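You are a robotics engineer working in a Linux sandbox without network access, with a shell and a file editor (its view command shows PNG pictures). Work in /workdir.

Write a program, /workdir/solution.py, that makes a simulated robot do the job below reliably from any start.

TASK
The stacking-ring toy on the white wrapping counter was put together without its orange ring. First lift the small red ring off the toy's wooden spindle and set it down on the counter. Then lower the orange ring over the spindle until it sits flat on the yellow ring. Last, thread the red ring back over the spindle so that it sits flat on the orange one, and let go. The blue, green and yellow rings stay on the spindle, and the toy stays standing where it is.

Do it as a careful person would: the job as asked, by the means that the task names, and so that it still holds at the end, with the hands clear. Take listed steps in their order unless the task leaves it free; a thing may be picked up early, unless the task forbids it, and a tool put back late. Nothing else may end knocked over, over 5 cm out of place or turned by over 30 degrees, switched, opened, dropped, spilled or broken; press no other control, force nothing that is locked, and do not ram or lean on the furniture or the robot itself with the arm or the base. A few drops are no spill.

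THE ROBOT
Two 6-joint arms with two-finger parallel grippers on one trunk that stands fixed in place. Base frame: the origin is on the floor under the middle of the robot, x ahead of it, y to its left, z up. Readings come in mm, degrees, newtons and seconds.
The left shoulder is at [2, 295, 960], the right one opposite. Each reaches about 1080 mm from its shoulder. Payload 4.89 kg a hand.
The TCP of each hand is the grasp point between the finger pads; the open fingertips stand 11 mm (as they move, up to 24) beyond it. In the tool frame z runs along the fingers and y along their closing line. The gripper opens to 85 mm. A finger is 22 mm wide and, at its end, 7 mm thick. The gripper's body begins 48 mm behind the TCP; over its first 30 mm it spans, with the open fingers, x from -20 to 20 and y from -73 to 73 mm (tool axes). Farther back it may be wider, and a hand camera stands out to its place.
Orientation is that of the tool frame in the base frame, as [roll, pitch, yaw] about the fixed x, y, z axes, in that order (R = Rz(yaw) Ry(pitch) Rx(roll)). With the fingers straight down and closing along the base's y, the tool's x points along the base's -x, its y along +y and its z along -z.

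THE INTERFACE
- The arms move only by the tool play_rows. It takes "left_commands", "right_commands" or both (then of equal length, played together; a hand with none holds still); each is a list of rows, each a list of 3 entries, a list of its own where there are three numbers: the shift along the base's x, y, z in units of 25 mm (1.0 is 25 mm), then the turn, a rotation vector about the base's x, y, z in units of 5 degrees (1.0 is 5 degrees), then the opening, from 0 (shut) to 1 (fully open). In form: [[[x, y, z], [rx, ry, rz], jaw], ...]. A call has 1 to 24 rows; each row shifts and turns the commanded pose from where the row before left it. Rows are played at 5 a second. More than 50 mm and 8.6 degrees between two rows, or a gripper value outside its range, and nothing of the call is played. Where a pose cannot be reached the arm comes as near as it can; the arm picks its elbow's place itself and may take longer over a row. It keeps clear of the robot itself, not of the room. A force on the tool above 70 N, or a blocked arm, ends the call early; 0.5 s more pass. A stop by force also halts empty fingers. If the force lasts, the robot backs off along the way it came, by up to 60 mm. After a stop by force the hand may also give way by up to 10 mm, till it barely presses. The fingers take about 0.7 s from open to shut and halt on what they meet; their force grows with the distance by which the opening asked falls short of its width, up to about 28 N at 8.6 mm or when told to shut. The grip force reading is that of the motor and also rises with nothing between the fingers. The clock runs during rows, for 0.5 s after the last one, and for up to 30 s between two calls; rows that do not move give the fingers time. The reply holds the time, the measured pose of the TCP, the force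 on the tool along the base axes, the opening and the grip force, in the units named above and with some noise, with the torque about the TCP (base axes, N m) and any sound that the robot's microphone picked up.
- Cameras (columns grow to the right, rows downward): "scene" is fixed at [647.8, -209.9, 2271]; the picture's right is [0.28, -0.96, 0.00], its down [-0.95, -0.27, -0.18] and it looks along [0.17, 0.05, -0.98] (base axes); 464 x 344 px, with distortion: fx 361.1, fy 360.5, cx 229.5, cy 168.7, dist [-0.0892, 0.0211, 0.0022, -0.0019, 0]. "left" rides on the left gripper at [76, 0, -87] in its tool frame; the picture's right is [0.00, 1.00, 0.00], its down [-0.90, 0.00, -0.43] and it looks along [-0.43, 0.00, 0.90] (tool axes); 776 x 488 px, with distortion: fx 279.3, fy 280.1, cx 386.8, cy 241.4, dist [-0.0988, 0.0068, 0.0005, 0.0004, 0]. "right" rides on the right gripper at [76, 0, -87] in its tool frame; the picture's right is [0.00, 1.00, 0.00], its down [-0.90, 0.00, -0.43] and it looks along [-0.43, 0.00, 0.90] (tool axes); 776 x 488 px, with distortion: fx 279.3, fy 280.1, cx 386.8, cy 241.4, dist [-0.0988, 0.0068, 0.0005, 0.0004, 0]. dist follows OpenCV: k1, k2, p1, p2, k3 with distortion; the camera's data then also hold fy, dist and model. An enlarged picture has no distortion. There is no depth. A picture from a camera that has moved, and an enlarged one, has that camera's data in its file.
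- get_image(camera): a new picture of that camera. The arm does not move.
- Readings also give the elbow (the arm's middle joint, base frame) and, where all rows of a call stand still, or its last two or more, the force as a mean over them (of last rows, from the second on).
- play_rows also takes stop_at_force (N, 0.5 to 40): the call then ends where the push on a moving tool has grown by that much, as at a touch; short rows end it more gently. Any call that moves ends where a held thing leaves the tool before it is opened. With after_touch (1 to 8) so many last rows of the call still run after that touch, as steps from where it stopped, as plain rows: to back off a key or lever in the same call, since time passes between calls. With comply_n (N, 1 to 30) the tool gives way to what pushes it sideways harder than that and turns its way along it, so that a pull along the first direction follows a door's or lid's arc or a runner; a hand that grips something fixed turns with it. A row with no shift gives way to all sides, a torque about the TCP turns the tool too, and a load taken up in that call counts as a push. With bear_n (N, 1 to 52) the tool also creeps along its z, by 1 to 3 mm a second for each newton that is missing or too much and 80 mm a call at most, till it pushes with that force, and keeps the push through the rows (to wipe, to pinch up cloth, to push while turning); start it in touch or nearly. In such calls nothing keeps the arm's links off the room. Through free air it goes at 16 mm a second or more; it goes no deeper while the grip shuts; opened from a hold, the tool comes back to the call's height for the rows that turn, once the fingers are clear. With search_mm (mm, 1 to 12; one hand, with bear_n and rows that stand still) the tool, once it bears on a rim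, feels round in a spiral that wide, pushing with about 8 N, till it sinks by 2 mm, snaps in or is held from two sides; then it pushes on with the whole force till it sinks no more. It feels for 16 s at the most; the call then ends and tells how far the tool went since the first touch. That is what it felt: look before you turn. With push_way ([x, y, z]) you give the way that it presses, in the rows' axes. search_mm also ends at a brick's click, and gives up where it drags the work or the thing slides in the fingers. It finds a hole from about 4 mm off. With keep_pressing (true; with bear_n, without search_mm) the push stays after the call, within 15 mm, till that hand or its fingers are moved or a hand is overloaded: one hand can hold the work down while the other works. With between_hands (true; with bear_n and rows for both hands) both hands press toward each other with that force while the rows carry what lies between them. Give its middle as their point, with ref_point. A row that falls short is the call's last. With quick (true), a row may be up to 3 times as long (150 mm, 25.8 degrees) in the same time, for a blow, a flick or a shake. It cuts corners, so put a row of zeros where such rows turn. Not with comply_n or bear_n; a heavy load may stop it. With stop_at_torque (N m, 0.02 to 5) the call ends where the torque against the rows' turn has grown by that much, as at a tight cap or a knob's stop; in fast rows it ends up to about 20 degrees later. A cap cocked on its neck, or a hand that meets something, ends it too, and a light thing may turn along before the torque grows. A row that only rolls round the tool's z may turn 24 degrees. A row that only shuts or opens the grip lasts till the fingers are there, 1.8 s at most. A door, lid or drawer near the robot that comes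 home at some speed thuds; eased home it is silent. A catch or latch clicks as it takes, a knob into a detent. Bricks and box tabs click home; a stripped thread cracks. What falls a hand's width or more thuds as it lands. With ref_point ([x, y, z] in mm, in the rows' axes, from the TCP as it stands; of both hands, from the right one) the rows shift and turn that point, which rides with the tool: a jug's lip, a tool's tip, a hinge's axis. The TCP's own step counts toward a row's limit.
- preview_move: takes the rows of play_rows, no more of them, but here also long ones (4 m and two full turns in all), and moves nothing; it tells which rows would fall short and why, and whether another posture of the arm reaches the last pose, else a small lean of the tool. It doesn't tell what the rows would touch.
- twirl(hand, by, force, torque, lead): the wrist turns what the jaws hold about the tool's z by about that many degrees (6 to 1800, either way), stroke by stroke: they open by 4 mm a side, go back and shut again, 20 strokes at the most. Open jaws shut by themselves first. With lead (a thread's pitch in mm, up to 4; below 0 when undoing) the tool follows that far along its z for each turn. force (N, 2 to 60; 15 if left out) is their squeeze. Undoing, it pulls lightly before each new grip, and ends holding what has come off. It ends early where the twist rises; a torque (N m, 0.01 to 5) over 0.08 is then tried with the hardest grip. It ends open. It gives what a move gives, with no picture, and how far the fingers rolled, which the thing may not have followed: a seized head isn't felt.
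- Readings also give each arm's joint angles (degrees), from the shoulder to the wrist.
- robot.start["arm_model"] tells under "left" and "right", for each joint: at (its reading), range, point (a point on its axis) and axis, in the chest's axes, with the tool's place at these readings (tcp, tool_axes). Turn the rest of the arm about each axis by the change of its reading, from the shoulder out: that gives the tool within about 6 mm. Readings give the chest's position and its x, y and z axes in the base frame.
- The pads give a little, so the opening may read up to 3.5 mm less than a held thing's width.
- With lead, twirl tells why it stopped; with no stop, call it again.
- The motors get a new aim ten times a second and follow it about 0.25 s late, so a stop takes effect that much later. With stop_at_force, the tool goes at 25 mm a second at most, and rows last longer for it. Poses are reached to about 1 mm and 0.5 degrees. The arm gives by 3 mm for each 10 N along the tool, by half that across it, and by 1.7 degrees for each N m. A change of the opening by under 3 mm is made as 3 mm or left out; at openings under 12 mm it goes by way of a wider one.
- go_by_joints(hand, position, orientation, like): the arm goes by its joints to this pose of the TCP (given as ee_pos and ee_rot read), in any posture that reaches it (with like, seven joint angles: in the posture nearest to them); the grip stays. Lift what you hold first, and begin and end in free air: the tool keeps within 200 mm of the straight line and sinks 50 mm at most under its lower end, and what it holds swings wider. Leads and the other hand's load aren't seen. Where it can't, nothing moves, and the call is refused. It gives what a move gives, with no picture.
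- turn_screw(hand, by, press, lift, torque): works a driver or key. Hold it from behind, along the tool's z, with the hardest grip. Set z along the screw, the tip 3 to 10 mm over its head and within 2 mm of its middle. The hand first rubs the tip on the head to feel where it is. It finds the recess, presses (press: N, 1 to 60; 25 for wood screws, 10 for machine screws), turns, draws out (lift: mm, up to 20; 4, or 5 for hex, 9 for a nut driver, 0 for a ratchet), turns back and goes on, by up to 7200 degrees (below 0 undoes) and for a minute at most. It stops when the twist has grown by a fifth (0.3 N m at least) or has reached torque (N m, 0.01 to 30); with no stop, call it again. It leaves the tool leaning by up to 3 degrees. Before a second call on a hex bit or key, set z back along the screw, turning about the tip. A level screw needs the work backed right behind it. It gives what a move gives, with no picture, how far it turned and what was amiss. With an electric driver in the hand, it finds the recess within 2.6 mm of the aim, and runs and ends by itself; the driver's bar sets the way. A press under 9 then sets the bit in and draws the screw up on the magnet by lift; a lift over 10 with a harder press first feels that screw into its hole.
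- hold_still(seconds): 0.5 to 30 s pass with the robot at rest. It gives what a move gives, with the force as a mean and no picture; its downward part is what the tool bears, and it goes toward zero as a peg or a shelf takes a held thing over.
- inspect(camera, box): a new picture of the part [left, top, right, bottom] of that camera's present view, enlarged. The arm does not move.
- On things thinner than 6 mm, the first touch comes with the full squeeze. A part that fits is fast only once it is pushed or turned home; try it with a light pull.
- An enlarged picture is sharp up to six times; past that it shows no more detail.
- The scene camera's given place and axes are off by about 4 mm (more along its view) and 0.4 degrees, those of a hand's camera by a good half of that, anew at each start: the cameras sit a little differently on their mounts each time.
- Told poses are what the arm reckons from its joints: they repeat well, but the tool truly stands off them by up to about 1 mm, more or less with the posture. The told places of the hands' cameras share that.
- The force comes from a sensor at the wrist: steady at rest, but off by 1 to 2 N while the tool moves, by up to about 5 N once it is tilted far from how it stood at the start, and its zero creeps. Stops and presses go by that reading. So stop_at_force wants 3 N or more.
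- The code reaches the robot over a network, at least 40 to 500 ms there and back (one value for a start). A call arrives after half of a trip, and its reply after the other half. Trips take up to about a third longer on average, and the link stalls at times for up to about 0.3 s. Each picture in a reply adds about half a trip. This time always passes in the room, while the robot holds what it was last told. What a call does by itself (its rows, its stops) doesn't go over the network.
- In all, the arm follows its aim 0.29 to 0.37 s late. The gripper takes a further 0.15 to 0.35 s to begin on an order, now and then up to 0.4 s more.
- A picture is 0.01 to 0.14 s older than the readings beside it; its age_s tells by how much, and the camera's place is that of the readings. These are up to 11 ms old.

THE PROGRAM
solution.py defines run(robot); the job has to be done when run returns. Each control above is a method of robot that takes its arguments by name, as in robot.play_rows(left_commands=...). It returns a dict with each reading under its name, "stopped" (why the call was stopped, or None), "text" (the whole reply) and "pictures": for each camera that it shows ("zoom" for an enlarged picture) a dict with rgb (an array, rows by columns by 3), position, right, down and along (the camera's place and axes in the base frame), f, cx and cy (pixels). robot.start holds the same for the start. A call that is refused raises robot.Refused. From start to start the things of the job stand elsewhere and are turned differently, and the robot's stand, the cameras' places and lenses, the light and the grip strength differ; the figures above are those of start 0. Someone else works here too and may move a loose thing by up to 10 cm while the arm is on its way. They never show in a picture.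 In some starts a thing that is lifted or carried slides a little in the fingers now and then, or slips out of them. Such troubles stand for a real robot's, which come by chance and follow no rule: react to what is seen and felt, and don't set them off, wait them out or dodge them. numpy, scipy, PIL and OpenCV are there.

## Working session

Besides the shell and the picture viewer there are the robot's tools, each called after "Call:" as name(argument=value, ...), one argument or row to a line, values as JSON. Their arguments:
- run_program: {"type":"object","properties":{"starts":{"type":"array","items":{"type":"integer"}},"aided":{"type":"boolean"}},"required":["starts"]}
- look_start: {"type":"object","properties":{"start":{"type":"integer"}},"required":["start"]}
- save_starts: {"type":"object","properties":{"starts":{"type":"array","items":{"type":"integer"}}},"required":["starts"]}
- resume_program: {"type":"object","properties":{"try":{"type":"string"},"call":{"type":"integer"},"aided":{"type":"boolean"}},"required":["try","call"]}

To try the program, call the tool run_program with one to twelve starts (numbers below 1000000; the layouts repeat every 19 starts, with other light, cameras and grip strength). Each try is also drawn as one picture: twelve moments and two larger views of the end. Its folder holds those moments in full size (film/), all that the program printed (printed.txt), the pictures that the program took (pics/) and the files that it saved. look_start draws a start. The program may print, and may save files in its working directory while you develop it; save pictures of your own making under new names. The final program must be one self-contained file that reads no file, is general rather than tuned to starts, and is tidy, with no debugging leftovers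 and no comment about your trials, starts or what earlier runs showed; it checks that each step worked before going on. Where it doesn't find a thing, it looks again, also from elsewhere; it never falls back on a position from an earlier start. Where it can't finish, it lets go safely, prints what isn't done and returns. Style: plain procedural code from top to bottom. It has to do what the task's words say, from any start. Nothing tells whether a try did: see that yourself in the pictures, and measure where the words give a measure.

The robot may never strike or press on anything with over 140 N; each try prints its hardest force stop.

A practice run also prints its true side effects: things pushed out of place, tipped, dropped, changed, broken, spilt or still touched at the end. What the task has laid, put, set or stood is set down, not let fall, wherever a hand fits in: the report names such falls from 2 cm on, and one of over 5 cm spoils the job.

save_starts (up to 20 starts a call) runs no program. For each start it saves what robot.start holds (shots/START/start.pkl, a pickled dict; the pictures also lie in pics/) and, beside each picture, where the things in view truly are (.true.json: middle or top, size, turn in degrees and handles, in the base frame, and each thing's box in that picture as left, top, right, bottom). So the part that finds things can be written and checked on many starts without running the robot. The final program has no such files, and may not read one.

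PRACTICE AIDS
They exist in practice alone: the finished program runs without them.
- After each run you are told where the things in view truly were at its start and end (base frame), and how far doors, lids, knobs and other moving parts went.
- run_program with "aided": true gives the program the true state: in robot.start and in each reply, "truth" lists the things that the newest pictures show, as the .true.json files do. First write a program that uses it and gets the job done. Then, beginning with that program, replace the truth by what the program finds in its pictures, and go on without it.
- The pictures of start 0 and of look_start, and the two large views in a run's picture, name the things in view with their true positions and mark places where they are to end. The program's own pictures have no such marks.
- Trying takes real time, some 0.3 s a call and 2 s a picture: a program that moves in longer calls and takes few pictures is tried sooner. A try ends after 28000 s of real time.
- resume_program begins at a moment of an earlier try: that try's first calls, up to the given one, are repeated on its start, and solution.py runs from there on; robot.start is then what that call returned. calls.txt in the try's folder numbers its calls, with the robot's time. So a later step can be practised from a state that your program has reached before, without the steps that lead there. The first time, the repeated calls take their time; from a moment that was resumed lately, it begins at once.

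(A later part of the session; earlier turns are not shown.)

View /workdir/m1.png

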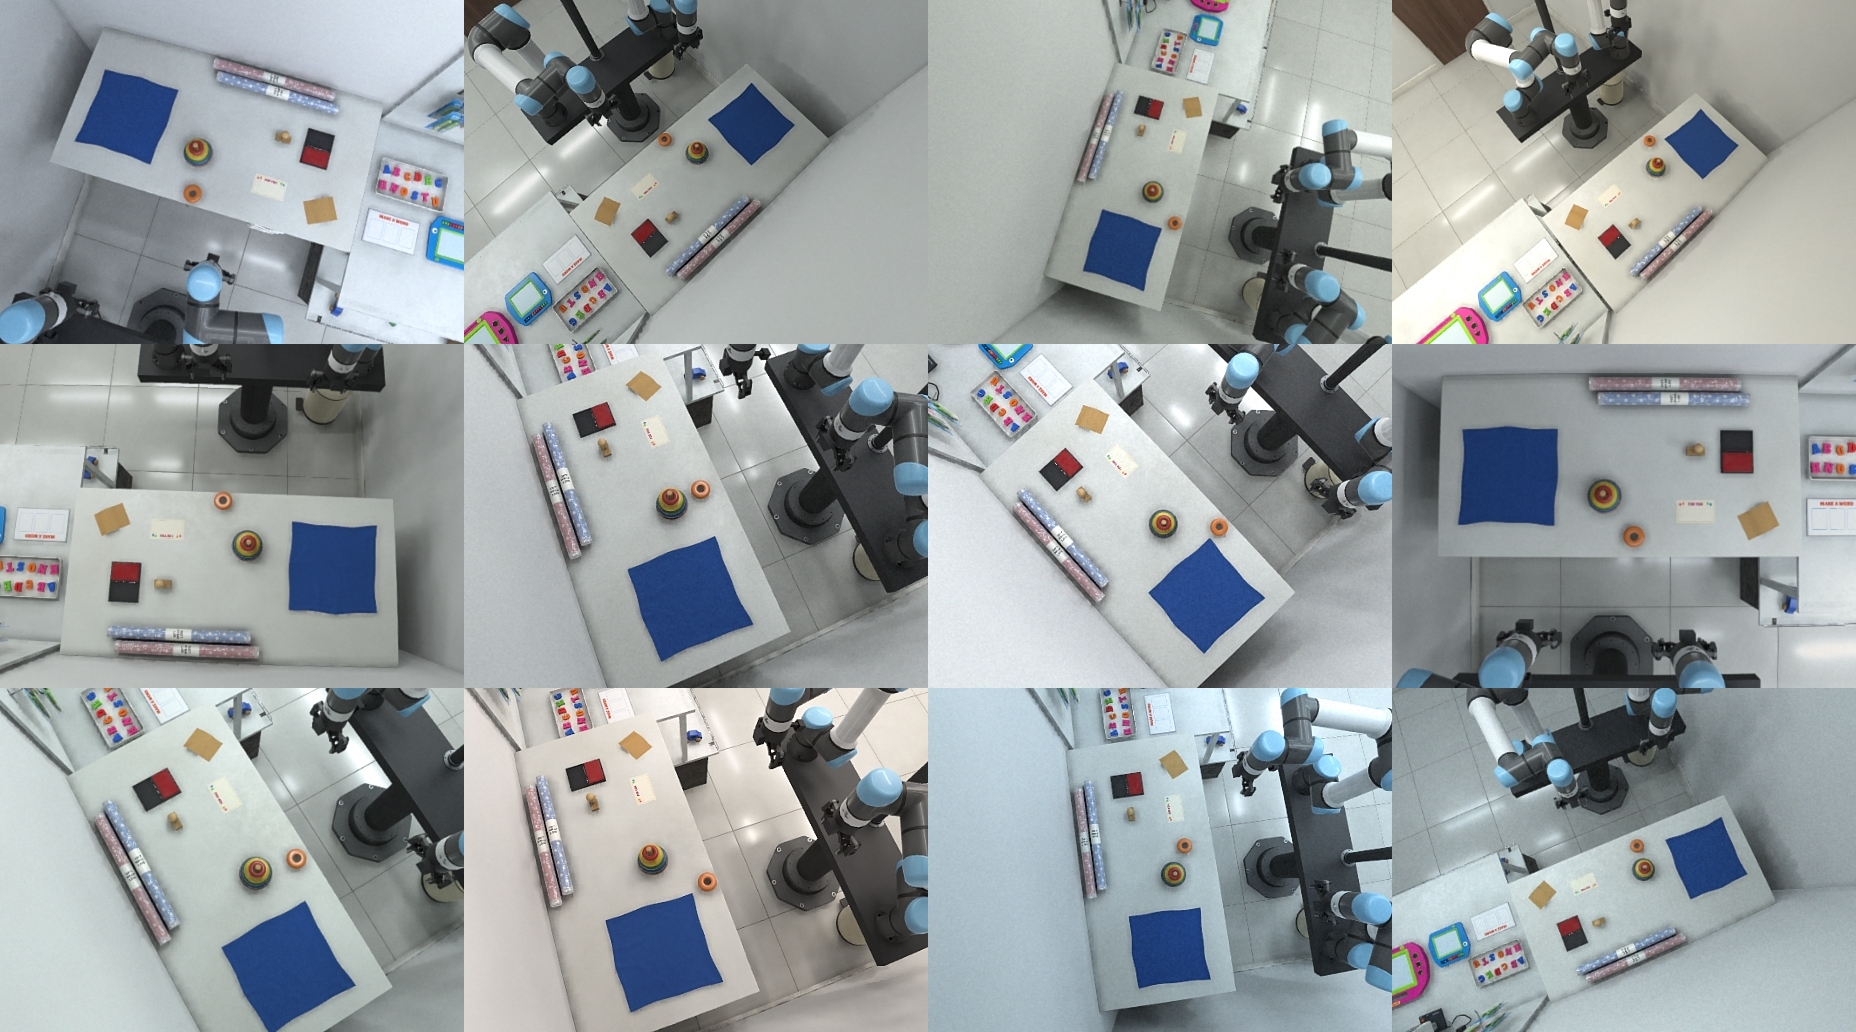

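View /workdir/m2.png

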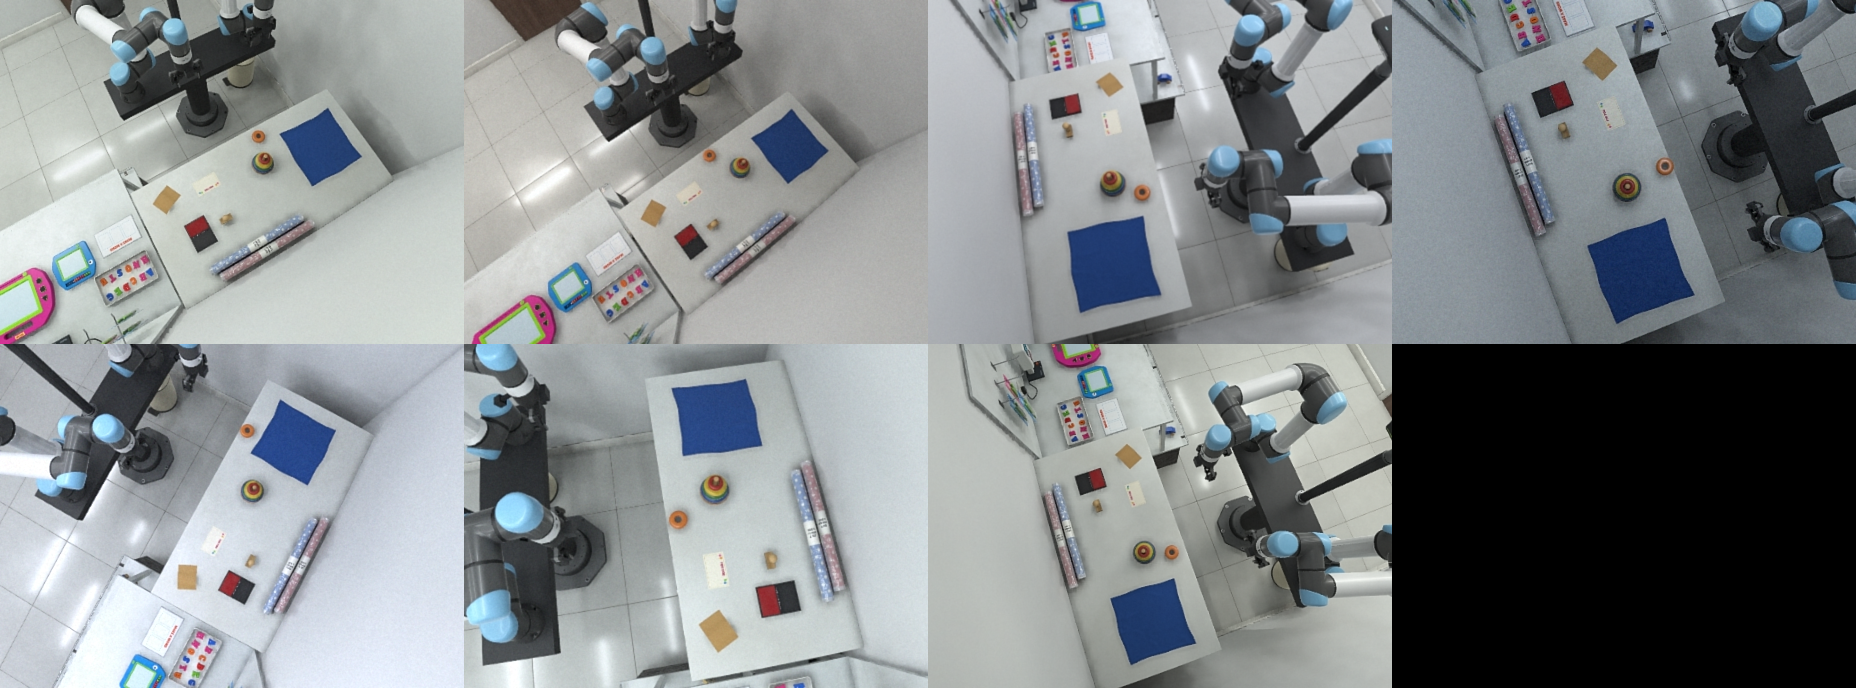

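```bash
cd /workdir; mkdir -p dev; cat > dev/kin.py <<'E'
import pickle, numpy as np
from scipy.spatial.transform import Rotation as Ro
from scipy.optimize import least_squares
s=pickle.load(open('/workdir/shots/0/start.pkl','rb'))
def fk(hand,q):
    m=s['arm_model'][hand]; R=np.eye(3); t=np.zeros(3)
    for a,p,ax,qi in zip(m['at'],m['point'],m['axis'],q):
        r=Ro.from_rotvec(np.radians(qi-a)*np.array(ax)).as_matrix(); p=np.array(p)
        t=t+R@(p-r@p); R=R@r
    return R@np.array(m['tcp'])+t+np.array([0,0,960]), R@np.array(m['tool_axes']).T
def RR(psi,th):
    p,t=np.radians([psi,th]); z=np.array([np.sin(t)*np.cos(p),np.sin(t)*np.sin(p),-np.cos(t)]); x=np.array([np.cos(t)*np.cos(p),np.cos(t)*np.sin(p),np.sin(t)])
    return np.c_[x,np.cross(z,x),z]
def ik(hand,P,R):
    def f(v):
        q=np.r_[v[:2],0,v[2:]]; p,r=fk(hand,q)
        return np.r_[p-P,300*Ro.from_matrix(r@R.T).as_rotvec()]
    o=least_squares(f,[20,40,60,60,90,150],bounds=([-170,-95,2,-66,-170,-400],[170,112,164,273,170,400]))
    return np.round(o.x),round(np.linalg.norm(o.fun),1)
if __name__=='__main__':
  for P in [(910,0,1000),(910,0,1080),(910,0,1150),(810,-50,1080),(748,257,920),(641,-22,920),(742,-170,920)]:
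    az=np.degrees(np.arctan2(P[1]+420,P[0]-60))
    for th in (0,20,30,40,50):
        print(P,th,[ (d,)+ik('right',np.array(P),RR(az+d,th)) for d in (10,40)])
E
python3 dev/kin.py
```

```text
(910, 0, 1000) 0 [(10, array([ 18.,  71.,   2.,  79.,  89., 161.]), np.float64(50.8)), (40, array([ 18.,  71.,   2.,  79.,  89., 131.]), np.float64(50.9))]
(910, 0, 1000) 20 [(10, array([ 16.,  61.,  25., 105.,  83., 161.]), np.float64(0.0)), (40, array([ 14.,  70.,   5.,  87.,  74., 130.]), np.float64(0.0))]
(910, 0, 1000) 30 [(10, array([ 16.,  53.,  44., 126.,  80., 162.]), np.float64(0.0)), (40, array([ 12.,  58.,  32., 109.,  66., 130.]), np.float64(0.0))]
(910, 0, 1000) 40 [(10, array([ 15.,  50.,  55., 144.,  76., 163.]), np.float64(0.0)), (40, array([ 10.,  55.,  45., 124.,  58., 131.]), np.float64(0.0))]
(910, 0, 1000) 50 [(10, array([ 14.,  50.,  63., 160.,  73., 165.]), np.float64(0.0)), (40, array([  8.,  54.,  52., 139.,  50., 134.]), np.float64(0.0))]
(910, 0, 1080) 0 [(10, array([ 17.,  66.,   2.,  77.,  89., 161.]), np.float64(72.2)), (40, array([ 17.,  66.,   2.,  77.,  89., 131.]), np.float64(72.2))]
(910, 0, 1080) 20 [(10, array([ 16.,  67.,   2.,  88.,  83., 161.]), np.float64(5.6)), (40, array([ 14.,  67.,   2.,  84.,  74., 130.]), np.float64(20.4))]
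(910, 0, 1080) 30 [(10, array([ 16.,  53.,  33., 115.,  80., 162.]), np.float64(0.0)), (40, array([ 12.,  61.,  15.,  95.,  66., 130.]), np.float64(0.0))]
(910, 0, 1080) 40 [(10, array([ 15.,  48.,  48., 134.,  76., 163.]), np.float64(0.0)), (40, array([ 10.,  54.,  35., 114.,  58., 131.]), np.float64(0.0))]
(910, 0, 1080) 50 [(10, array([ 14.,  46.,  58., 151.,  73., 165.]), np.float64(0.0)), (40, array([  8.,  51.,  46., 129.,  50., 134.]), np.float64(0.0))]
(910, 0, 1150) 0 [(10, array([ 17.,  62.,   2.,  75.,  88., 161.]), np.float64(94.5)), (40, array([ 17.,  62.,   2.,  75.,  88., 131.]), np.float64(94.5))]
(910, 0, 1150) 20 [(10, array([ 16.,  63.,   2.,  87.,  83., 161.]), np.float64(27.8)), (40, array([ 14.,  62.,   2.,  82.,  73., 131.]), np.float64(42.3))]
(910, 0, 1150) 30 [(10, array([ 16.,  57.,  14., 100.,  80., 162.]), np.float64(0.0)), (40, array([ 12.,  63.,   2.,  86.,  66., 130.]), np.float64(16.4))]
(910, 0, 1150) 40 [(10, array([ 15.,  48.,  38., 124.,  76., 163.]), np.float64(0.0)), (40, array([ 10.,  56.,  19., 101.,  58., 131.]), np.float64(0.0))]
(910, 0, 1150) 50 [(10, array([ 14.,  44.,  51., 143.,  73., 165.]), np.float64(0.0)), (40, array([  8.,  50.,  36., 119.,  50., 134.]), np.float64(0.0))]
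(810, -50, 1080) 0 [(10, array([ 17.,  57.,  14.,  71.,  90., 161.]), np.float64(0.0)), (40, array([ 17.,  57.,  14.,  71.,  90., 131.]), np.float64(0.0))]
(810, -50, 1080) 20 [(10, array([ 15.,  37.,  56., 112.,  83., 160.]), np.float64(0.0)), (40, array([ 12.,  40.,  50., 102.,  74., 128.]), np.float64(0.0))]
(810, -50, 1080) 30 [(10, array([ 14.,  33.,  68., 129.,  79., 160.]), np.float64(0.0)), (40, array([ 10.,  36.,  60., 114.,  65., 128.]), np.float64(0.0))]
(810, -50, 1080) 40 [(10, array([ 13.,  31.,  77., 145.,  75., 162.]), np.float64(0.0)), (40, array([  8.,  34.,  69., 126.,  57., 129.]), np.float64(0.0))]
(810, -50, 1080) 50 [(10, array([ 12.,  31.,  84., 162.,  71., 164.]), np.float64(0.0)), (40, array([  6.,  34.,  76., 139.,  48., 131.]), np.float64(0.0))]
(748, 257, 920) 0 [(10, array([ 36.,  76.,   2.,  84.,  89., 162.]), np.float64(47.1)), (40, array([ 36.,  76.,   2.,  84.,  89., 132.]), np.float64(47.1))]
(748, 257, 920) 20 [(10, array([ 35.,  66.,  27., 112.,  83., 161.]), np.float64(0.0)), (40, array([ 33.,  73.,  12.,  97.,  74., 130.]), np.float64(0.0))]
(748, 257, 920) 30 [(10, array([ 34.,  60.,  44., 132.,  80., 162.]), np.float64(0.0)), (40, array([ 31.,  64.,  33., 116.,  66., 130.]), np.float64(0.0))]
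(748, 257, 920) 40 [(10, array([ 33.,  57.,  54., 150.,  76., 163.]), np.float64(0.0)), (40, array([ 29.,  61.,  44., 130.,  58., 132.]), np.float64(0.0))]
(748, 257, 920) 50 [(10, array([ 32.,  58.,  61., 166.,  73., 165.]), np.float64(0.0)), (40, array([ 27.,  61.,  50., 144.,  50., 135.]), np.float64(0.0))]
(641, -22, 920) 0 [(10, array([ 23.,  33.,  80., 113.,  90., 159.]), np.float64(0.0)), (40, array([ 23.,  33.,  80., 113.,  90., 129.]), np.float64(0.0))]
(641, -22, 920) 20 [(10, array([ 21.,  27.,  98., 143.,  82., 158.]), np.float64(0.0)), (40, array([ 18.,  28.,  94., 133.,  73., 125.]), np.float64(0.0))]
(641, -22, 920) 30 [(10, array([ 19.,  26., 105., 159.,  78., 158.]), np.float64(0.0)), (40, array([ 15.,  27., 100., 143.,  64., 124.]), np.float64(0.0))]
(641, -22, 920) 40 [(10, array([ 18.,  27., 111., 175.,  73., 159.]), np.float64(0.0)), (40, array([ 12.,  28., 105., 154.,  55., 124.]), np.float64(0.0))]
(641, -22, 920) 50 [(10, array([ 16.,  30., 115., 192.,  69., 161.]), np.float64(0.0)), (40, array([  9.,  30., 109., 166.,  46., 125.]), np.float64(0.0))]
(742, -170, 920) 0 [(10, array([  9.,  36.,  76., 111.,  90., 159.]), np.float64(0.0)), (40, array([  9.,  36.,  76., 111.,  90., 129.]), np.float64(0.0))]
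(742, -170, 920) 20 [(10, array([  7.,  29.,  94., 142.,  82., 158.]), np.float64(0.0)), (40, array([  4.,  30.,  90., 132.,  73., 125.]), np.float64(0.0))]
(742, -170, 920) 30 [(10, array([  5.,  28., 101., 157.,  78., 158.]), np.float64(0.0)), (40, array([  1.,  30.,  96., 142.,  65., 125.]), np.float64(0.0))]
(742, -170, 920) 40 [(10, array([  4.,  29., 107., 174.,  74., 159.]), np.float64(0.0)), (40, array([ -2.,  30., 101., 153.,  55., 125.]), np.float64(0.0))]
(742, -170, 920) 50 [(10, array([  3.,  32., 111., 190.,  69., 161.]), np.float64(0.0)), (40, array([ -4.,  32., 105., 165.,  46., 127.]), np.float64(0.0))]
```

```bash
cd /workdir; cat > solution.py <<'E'
import numpy as np, pickle
from scipy.spatial.transform import Rotation as Ro

def RR(psi,th):
    p,t=np.radians([psi,th]); z=np.array([np.sin(t)*np.cos(p),np.sin(t)*np.sin(p),-np.cos(t)]); x=np.array([np.cos(t)*np.cos(p),np.cos(t)*np.sin(p),np.sin(t)])
    return np.c_[x,np.cross(z,x),z]

def run(robot):
    hand='right'
    st={'r':robot.start,'psi':180.,'th':0.,'jaw':1.}
    log=[]
    def move(P,psi=None,th=None,jaw=None,step=35,**kw):
        r=st['r']; p0=np.array(r[hand+'_ee_pos']); R=Ro.from_euler('xyz',r[hand+'_ee_rot'],degrees=True).as_matrix()
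        psi=st['psi'] if psi is None else psi; th=st['th'] if th is None else th; jaw=st['jaw'] if jaw is None else jaw
        n=int(max(1,np.ceil(np.linalg.norm(P-p0)/step),np.ceil(np.hypot(psi-st['psi'],th-st['th'])/7.5)))
        rows=[]
        for i in range(1,n+1):
            Rn=RR(st['psi']+(psi-st['psi'])*i/n,st['th']+(th-st['th'])*i/n)
            rows.append([list((P-p0)/n/25),list(np.degrees(Ro.from_matrix(Rn@R.T).as_rotvec())/5),jaw]); R=Rn
        for i in range(0,n,24):
            r=robot.play_rows(**{hand+'_commands':rows[i:i+24]},**kw)
        st.update(r=r,psi=psi,th=th,jaw=jaw)
        print('move',np.round(P,1),'->',r[hand+'_ee_pos'],r[hand+'_ee_rot'],r[hand+'_contact_force'],r[hand+'_finger_gap'],r[hand+'_gripper_force'],r[hand+'_joint angles'],r['stopped'],list(r.get('pictures',{})),r['clock'])
        return r
    def snap(tag):
        r=robot.get_image(camera=hand); log.append((tag,r)); pickle.dump(log,open('log.pkl','wb')); return r
    print(robot.start['truth'])
    T=robot.start['truth']
    if isinstance(T,dict): T=T.get('things',T)
    tr={t['name']:t for t in T}
    toy=np.array(tr['red ring']['centre']); org=np.array(tr['orange ring']['centre'])
    print(robot.preview_move(right_commands=[[[16,7,-4],[0,0,0],1]]))
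    r=move(np.array([620,-150,1150.]),40,0)
    print(r['text'])
    move(np.array([700,-120,1100.]),40,40); r=snap('far'); print(r['text'], r.keys())
    def grasp_tcp(c,psi,th,tip,H=9):
        R=RR(psi,th); s=H/(np.sin(np.radians(th))+np.cos(np.radians(th)))
        return c-R@np.array([-11+s,0,tip-s])
    g=grasp_tcp(toy,40,40,19.8)
    move(g+[-60,-50,90]); snap('mid')
    move(g+[0,0,80]); snap('above'); 
    r=robot.inspect(camera=hand,box=[288,200,488,400]); log.append(('zoom',r))
    move(g+[0,0,30],step=15); snap('above30')
    move(g+[0,0,0],step=5,stop_at_force=5); snap('at')
    move(g+[0,0,0]); 
    move(g,jaw=0); robot.hold_still(seconds=0.5); snap('shut')
    move(g+[0,0,30],step=5,stop_at_force=6); snap('up30')
    move(g+[0,0,70],step=8); snap('up70')
    r=robot.inspect(camera=hand,box=[288,230,488,430]); log.append(('zoom',r))
    move(g+[0,-110,70],step=20); snap('side')
    move(g+[0,-110,-60],step=20); snap('low')
    move(g+[0,-110,-82],step=2,stop_at_force=4); snap('down')
    p=np.array(st['r'][hand+'_ee_pos'])
    move(p,jaw=1); snap('open')
    move(p+[0,0,80],step=20); snap('left')
    move(np.array([org[0],org[1]-110,1080]))
    g=grasp_tcp(org,40,40,16.8)
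    move(g+[0,0,150]); snap('o150')
    move(g+[0,0,50]); snap('o50')
    move(g+[0,0,10],step=10); snap('o10')
    move(g+[0,0,-15],step=2,stop_at_force=4); snap('otouch')
    move(g+[0,0,150]);
    robot.get_image(camera='left')
E
```

```text
(no output)
```

Call:
run_program(
  starts=[0],
  aided=true,
)

```text
start 0: the program ran to its end; ended at 43 s after 43 calls; force stops 0; side effects: none; picture: runs/002_start0/film.png
truly, at the start (base frame, mm): red ring middle [910.0, 0.0, 988.0], turned -90.0 degrees; wrapping counter top [1010.0, -50.0, 900.0], turned -90.0 degrees; orange ring middle [752.0, -28.0, 911.0], turned -178.0 degrees; stacking rings middle [910.0, 0.0, 967.0], turned -90.0 degrees; gift card middle [860.0, -300.0, 900.0], turned -90.0 degrees
truly, at the end (base frame, mm): red ring middle [911.0, -111.0, 911.0], turned -90.0 degrees; wrapping counter top [1010.0, -50.0, 900.0], turned -90.0 degrees; orange ring middle [752.0, -28.0, 911.0], turned -178.0 degrees; stacking rings middle [910.0, 0.0, 967.0], turned -90.0 degrees; yellow ring middle [910.0, 0.0, 967.0], turned -90.0 degrees; green ring middle [910.0, 0.0, 945.0], turned -90.0 degrees; blue ring middle [910.0, 0.0, 924.0], turned -90.0 degrees; gift card middle [860.0, -300.0, 900.0], turned -90.0 degrees; birthday stamp middle [1060.0, -300.0, 939.0], turned -90.0 degrees
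truly, parts that move: top wrapping unit drawer slides from 0 (shut) to 475 (open) mm: 0 at the start, 0 to 0 on the way, 0 at the end; ink pad lid turns from 0 (shut) to 180 (open) degrees: 179.3 at the start, 179.3 to 179.3 on the way, 179.3 at the end; second wrapping unit drawer slides from 0 (shut) to 475 (open) mm: 0 at the start, 0 to 0 on the way, 0 at the end
6.0, -3.2, 1001.6] [-180.0, -40.3, 40.2] [0.0, -0.1, 1.0] 57.1 27.6 [13.8, 49.8, 0.0, 56.3, 143.3, 73.3, 159.3] None [] 15.9
move [ 906.1   -3.3 1031.2] -> [905.9, -3.2, 1030.2] [179.7, -39.6, 40.4] [-0.8, 0.4, -2.1] 57.1 27.3 [13.9, 48.7, 0.0, 53.6, 138.9, 73.8, 159.0] None [] 19.0
move [ 906.1   -3.3 1071.2] -> [906.1, -3.0, 1071.3] [-180.0, -40.2, 39.7] [-1.3, 0.4, -2.2] 57.1 28.0 [13.9, 47.3, 0.0, 50.4, 135.0, 73.7, 159.7] None [] 21.0
move [ 906.1 -113.3 1071.2] -> [906.2, -113.8, 1071.6] [-179.7, -39.8, 40.0] [-1.2, 0.2, -1.8] 57.1 27.8 [5.6, 40.9, 0.0, 60.9, 136.2, 68.5, 152.2] None [] 23.0
move [ 906.1 -113.3  941.2] -> [906.0, -112.4, 941.3] [179.9, -40.3, 40.2] [-1.3, 0.2, -1.3] 57.1 27.4 [5.7, 47.4, 0.0, 69.9, 152.2, 68.5, 152.3] None [] 25.2
move [ 906.1 -113.3  919.2] -> [906.7, -113.9, 924.5] [-179.8, -39.9, 39.5] [-0.6, 0.3, 0.3] 57.1 27.6 [5.7, 48.5, 0.0, 70.2, 153.3, 68.9, 152.7] stopped in row 12 (right hand): the force on the tool changed by as much as was asked; the commanded pose now lies on the row's line, as far along as the tool got [] 28.5
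move [ 906.7 -113.9  924.5] -> [906.6, -113.8, 924.2] [179.6, -39.7, 40.4] [-1.7, 0.5, -0.8] 85.2 0.1 [5.7, 48.5, 0.0, 70.1, 153.1, 69.0, 152.0] None [] 30.1
move [ 906.7 -113.9 1004.5] -> [906.6, -113.6, 1004.6] [179.9, -40.3, 40.2] [-0.8, 0.1, -1.2] 85.2 0.0 [5.6, 43.7, 0.0, 66.5, 145.2, 68.5, 152.2] None [] 31.9
move [ 752. -138. 1080.] -> [751.9, -138.5, 1079.1] [-179.8, -40.0, 39.7] [-0.3, 0.6, -1.4] 85.2 0.0 [4.7, 19.5, 0.0, 93.4, 147.3, 68.2, 151.7] None [] 33.6
move [ 749.6  -30.  1071.9] -> [749.0, -29.9, 1073.0] [-179.8, -39.8, 39.8] [-1.5, -0.3, -0.3] 85.2 0.0 [14.9, 25.4, 0.0, 86.4, 148.7, 74.2, 160.4] None [] 35.1
move [749.6 -30.  971.9] -> [749.5, -29.9, 972.1] [179.9, -40.4, 40.0] [-1.4, -0.4, -1.7] 85.2 0.0 [14.8, 31.9, 0.0, 93.2, 162.7, 74.1, 160.3] None [] 36.5
move [749.6 -30.  931.9] -> [749.9, -29.8, 932.0] [179.6, -39.7, 40.7] [-1.3, 0.9, -0.4] 85.2 0.1 [14.9, 35.2, 0.0, 94.3, 166.3, 74.2, 159.6] None [] 38.2
move [749.6 -30.  906.9] -> [750.0, -30.0, 915.8] [-179.9, -39.8, 39.9] [-0.6, 0.3, 0.4] 85.2 0.2 [14.9, 36.6, 0.0, 94.9, 168.6, 74.1, 160.2] stopped in row 12 (right hand): the force on the tool changed by as much as was asked; the commanded pose now lies on the row's line, as far along as the tool got [] 41.3
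move [ 749.6  -30.  1071.9] -> [750.0, -29.7, 1071.8] [-180.0, -40.1, 40.0] [-0.7, 0.8, -1.3] 85.2 0.0 [14.9, 25.5, 0.0, 86.6, 149.4, 74.1, 160.3] None [] 43.1
```

```bash
cd /workdir; ls runs/002_start0 runs/002_start0/*/; head -c 7000 runs/002_start0/printed.txt; cat runs/002_start0/calls.txt | cut -c1-200 | head -20
```

```text
runs/002_start0:
calls.txt
film
film.png
log.pkl
pics
printed.txt
solution.py

runs/002_start0/film/:
00_0s.png
01_6s.png
02_6s.png
03_12s.png
04_17s.png
05_23s.png
06_23s.png
07_29s.png
08_34s.png
09_41s.png
10_41s.png
11_43s.png

runs/002_start0/pics/:
000_left.json
000_left.png
000_right.json
000_right.png
000_scene.json
000_scene.png
005_right.json
005_right.png
007_right.json
007_right.png
009_right.json
009_right.png
010_zoom.json
010_zoom.png
013_right.json
013_right.png
015_right.json
015_right.png
020_right.json
020_right.png
022_right.json
022_right.png
024_right.json
024_right.png
025_zoom.json
025_zoom.png
028_right.json
028_right.png
030_right.json
030_right.png
033_right.json
033_right.png
035_right.json
035_right.png
037_right.json
037_right.png
041_right.json
041_right.png
043_right.json
043_right.png
045_right.json
045_right.png
048_right.json
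048_right.png
050_left.json
050_left.png
[{'name': 'red ring', 'centre': [910.0, 0.0, 988.0], 'size': [58.0, 55.0, 22.0], 'yaw': -90.0, 'tilt': 0, 'foot_top_z': [977.0, 999.0]}, {'name': 'wrapping counter', 'top': [1010.0, -50.0, 900.0], 'size': [1120.0, 520.0], 'yaw': -90.0}, {'name': 'orange ring', 'centre': [752.0, -28.0, 911.0], 'size': [70.0, 67.0, 22.0], 'yaw': -178.0, 'tilt': 0, 'foot_top_z': [900.0, 921.0]}, {'name': 'stacking rings', 'centre': [910.0, 0.0, 967.0], 'size': [115.0, 115.0, 135.0], 'yaw': -90.0, 'tilt': 0, 'foot_top_z': [900.0, 1035.0]}, {'name': 'gift card', 'centre': [860.0, -300.0, 900.0], 'size': [127.0, 76.0, 0.0], 'yaw': -90.0, 'tilt': 0, 'foot_top_z': [900.0, 900.0]}]
{'stopped': None, 'text': 'right hand would fall short: row 1 (row 1: joint 3 at its end (1 is at the shoulder); short by 136.0 mm and 0.0 degrees; no clear posture reaches the last pose from here)', 'right hand would fall short': 'row 1 (row 1: joint 3 at its end (1 is at the shoulder); short by 136.0 mm and 0.0 degrees; no clear posture reaches the last pose from here)', 'truth': [{'name': 'red ring', 'centre': [910.0, 0.0, 988.0], 'size': [58.0, 55.0, 22.0], 'yaw': -90.0, 'tilt': 0, 'foot_top_z': [977.0, 999.0]}, {'name': 'wrapping counter', 'top': [1010.0, -50.0, 900.0], 'size': [1120.0, 520.0], 'yaw': -90.0}, {'name': 'orange ring', 'centre': [752.0, -28.0, 911.0], 'size': [70.0, 67.0, 22.0], 'yaw': -178.0, 'tilt': 0, 'foot_top_z': [900.0, 921.0]}, {'name': 'stacking rings', 'centre': [910.0, 0.0, 967.0], 'size': [115.0, 115.0, 135.0], 'yaw': -90.0, 'tilt': 0, 'foot_top_z': [900.0, 1035.0]}, {'name': 'gift card', 'centre': [860.0, -300.0, 900.0], 'size': [127.0, 76.0, 0.0], 'yaw': -90.0, 'tilt': 0, 'foot_top_z': [900.0, 900.0]}], 'pictures': {}}
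move [ 620. -150. 1150.] -> [618.9, -150.1, 1149.5] [-179.9, 0.1, 39.7] [-0.8, -0.3, -0.8] 85.2 0.0 [13.3, 15.7, 0.0, 71.0, 86.6, 90.0, 153.6] None [] 4.5
clock: 4.5
left_ee_pos: [364.7, 132.3, 1281.5]
left_ee_rot: [180.0, 0.0, -180.0]
left_contact_force: [-0.3, 0.7, -0.1]
left_torque: [-0.09, -0.04, -0.01]
left_finger_gap: 85.2
left_gripper_force: 0.1
left_joint angles: [24.7, -9.1, 0.0, 77.6, 68.5, 90.0, 24.7]
left_elbow: [-4.0, 441.9, 1380.0]
right_ee_pos: [618.9, -150.1, 1149.5]
right_ee_rot: [-179.9, 0.1, 39.7]
right_contact_force: [-0.8, -0.3, -0.8]
right_torque: [0.05, -0.1, 0.0]
right_finger_gap: 85.2
right_gripper_force: 0.0
right_joint angles: [13.3, 15.7, 0.0, 71.0, 86.6, 90.0, 153.6]
right_elbow: [170.2, -387.0, 1369.2]
right joints allow a turn about the tool's z of: [20.0, -320.0]
chest position: [0.0, -0.1, 960.1]
chest axes: [[1.0, 0.0, 0.0001], [0.0, 1.0, 0.0], [-0.0001, 0.0, 1.0]]
move [ 700. -120. 1100.] -> [699.6, -119.6, 1100.9] [179.7, -39.9, 40.4] [-1.4, 0.5, -0.6] 85.2 0.1 [7.2, 13.0, 0.0, 98.7, 146.8, 69.7, 153.4] None [] 6.4
taken dict_keys(['stopped', 'text', 'taken', 'truth', 'pictures'])
move [ 846.1  -53.3 1091.2] -> [846.8, -53.7, 1090.3] [-179.9, -40.2, 39.9] [-1.3, 0.1, -0.6] 85.2 0.0 [11.0, 35.0, 0.0, 68.6, 140.1, 71.8, 157.2] None [] 8.4
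move [ 906.1   -3.3 1081.2] -> [905.9, -2.7, 1082.0] [-179.9, -40.0, 39.9] [-1.2, 0.1, -0.9] 85.2 0.1 [13.8, 47.2, 0.0, 48.8, 133.0, 73.5, 159.4] None [] 9.8
move [ 906.1   -3.3 1031.2] -> [906.3, -3.4, 1030.3] [179.6, -40.1, 40.2] [-1.8, 0.8, -0.4] 85.2 0.1 [13.9, 48.6, 0.0, 53.9, 139.7, 73.8, 159.3] None [] 11.5
move [ 906.1   -3.3 1001.2] -> [906.1, -3.6, 1002.3] [-180.0, -40.2, 39.9] [-1.5, 0.1, -0.8] 85.2 0.0 [13.8, 49.8, 0.0, 56.2, 143.2, 73.4, 159.4] None [] 13.5
move [ 906.1   -3.3 1001.2] -> [906.2, -3.3, 1001.0] [-179.7, -39.7, 39.7] [-1.3, 0.0, -0.5] 85.2 0.1 [13.8, 49.9, 0.0, 55.8, 142.4, 73.5, 159.4] None [] 14.4
move [ 906.1   -3.3 1001.2] -> [906.0, -3.2, 1001.6] [-180.0, -40.3, 40.2] [0.0, -0.1, 1.0] 57.1 27.6 [13.8, 49.8, 0.0, 56.3, 143.3, 73.3, 159.3] None [] 15.9
move [ 906.1   -3.3 1031.2] -> [905.9, -3.2, 1030.2] [179.7, -39.6, 40.4] [-0.8, 0.4, -2.1] 57.1 27.3 [13.9, 48.7, 0.0, 53.6, 138.9, 73.8, 159.0] None [] 19.0
move [ 906.1   -3.3 1071.2] -> [906.1, -3.0, 1071.3] [-180.0, -40.2, 39.7] [-1.3, 0.4, -2.2] 57.1 28.0 [13.9, 47.3, 0.0, 50.4, 135.0, 73.7, 159.7] None [] 21.0
move [ 906.1 -113.3 1071.2] -> [906.2, -113.8, 1071.6] [-179.7, -39.8, 40.0] [-1.2, 0.2, -1.8] 57.1 27.8 [5.6, 40.9, 0.0, 60.9, 136.2, 68.5, 152.2] None [] 23.0
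move [ 906.1 -113.3  941.2] -> [906.0, -112.4, 941.3] [179.9, -40.3, 40.2] [-1.3, 0.2, -1.3] 57.1 27.4 [5.7, 47.4, 0.0, 69.9, 152.2, 68.5, 152.3] None [] 25.2
move [ 906.1 -113.3  919.2] -> [906.7, -113.9, 924.5] [-179.8, -39.9, 39.5] [-0.6, 0.3, 0.3] 57.1 27.6 [5.7, 48.5, 0.0, 70.2, 153.3, 68.9, 152.7] stopped in row 12 (right hand): the force on the tool changed by as much as was asked; the commanded pose now lies on the row's line, as far along as the tool got [] 28.5
move [ 906.7 -113.9  924.5] -> [906.6, -113.8, 924.2] [179.6, -39.7, 40.4] [-1.7, 0.5, -0.8] 85.2 0.1 [5.7, 48.5, 0.0, 70.1, 153.1, 69.0, 152.0] None [] 30.1
move [ 906.7 -113.9 1004.5] -> [906.6, -113.6, 1004.6] [179.9, -40.3, 40.2] [-0.8, 0.1, -1.2] 85.2 0.0 [5.6, 43.7, 0.0, 66.5, 145.2, 68.5, 152.2] None [] 31.9
move [ 752. -138. 1080.] -> [751.9, -138.5, 1079.1] [-179.8, -40.0, 39.7] [-0.3, 0.6, -1.4] 85.2 0.0 [4.7, 19.5, 0.0, 93.4, 147.3, 68.2, 151.7] None [] 33.6
move [ 749.6  -30.  1071.9] -> [749.0, -29.9, 1073.0] [-179.8, -39.8, 39.8] [-1.5, -0.3, -0.3] 85.2 0.0 [14.9, 25.4, 0.0, 86.4, 148.7, 74.2, 160.4] None [] 35.1
move [749.6 -30.  971.9] -> [749.5, -29.9, 972.1] [179.9, -40.4, 40.0] [-1.4, -0.4, -1.7] 85.2 0.0 [14.8, 31.9, 0.0, 93.2, 162.7, 74.1, 160.3] None [] 36.5
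move [749.6 -30.  931.9] -> [749.9, -29.8, 932.0] [179.6, -39.7, 40.7] [-1.3, 0.9, -0.4] 85.2 0.1 [14.9, 35.2, 0.0, 94.3, 166.3, 74.2, 159.6] None [] 38.2
move [749.6 -30.  906.9] -> [750.0, -30.0, 915.8] [-179.9, -39.8, 39.9] [-0.6, 0.3, 0.4] 85.2 0.2 [14.9, 36.6, 0.0, 94.9, 168.6, 74.1, 160.2] stopped in row 12 (right hand): the force on the tool changed by as much as was asked; the commanded pose now lies on the row's line, as far along as the tool got [] 41.3
move [ 749.6  -30.  1071.9] -> [750.0, -29.7, 1071.8] [-180.0, -40.1, 40.0] [-0.7, 0.8, -1.3] 85.2 0.0 [14.9, 25.5, 0.0, 86.6, 149.4, 74.1, 160.3] None [] 43.1
1 0.1 s preview_move
2 4.5 s play_rows
3 6.4 s play_rows
4 6.5 s get_image
5 8.4 s play_rows
6 8.4 s get_image
7 9.8 s play_rows
8 9.8 s get_image
9 9.9 s inspect
10 11.5 s play_rows
11 11.6 s get_image
12 13.5 s play_rows
13 13.5 s get_image
14 14.4 s play_rows
15 15.9 s play_rows
16 17.0 s hold_still
17 17.1 s get_image
18 19.0 s play_rows
19 19.0 s get_image
20 21.0 s play_rows
```

View /workdir/runs/002_start0/film.png

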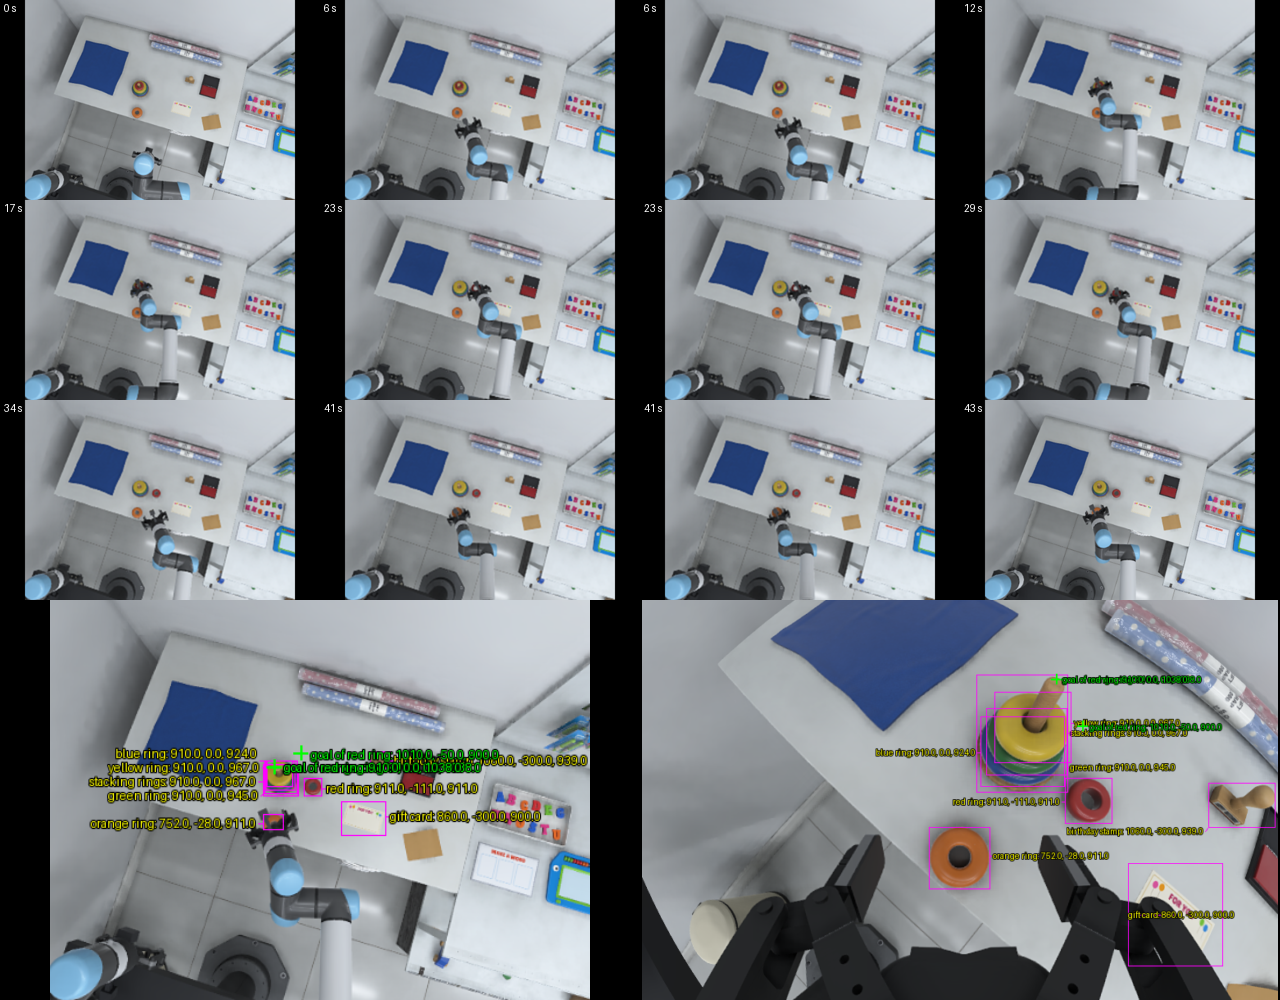

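```bash
cd /workdir; python3 -c "
import cv2,numpy as np
d='runs/002_start0/pics/'
def m(ns,o): 
    ims=[cv2.imread(d+f'{n:03d}_right.png') for n in ns]
    cv2.imwrite(o,np.vstack([np.hstack(ims[i:i+2]) for i in range(0,len(ims),2)]))
m([5,7,9,15,20,24],'m1.png'); m([28,33,37,41,43,48],'m2.png')
a=cv2.imread(d+'010_zoom.png');b=cv2.imread(d+'025_zoom.png');print(a.shape); cv2.imwrite('m3.png',np.hstack([a,b]))
"; cat runs/002_start0/pics/010_zoom.json
```

```text
(487, 776, 3)
{"position": [907.8, -2.1, 1196.7], "right": [0.6422, -0.7666, -0.001], "down": [-0.7419, -0.6212, -0.2525], "along": [0.193, 0.1629, -0.9676], "f": 655.0, "cx": 385.1, "cy": 98.3, "age_s": 0.051}
```

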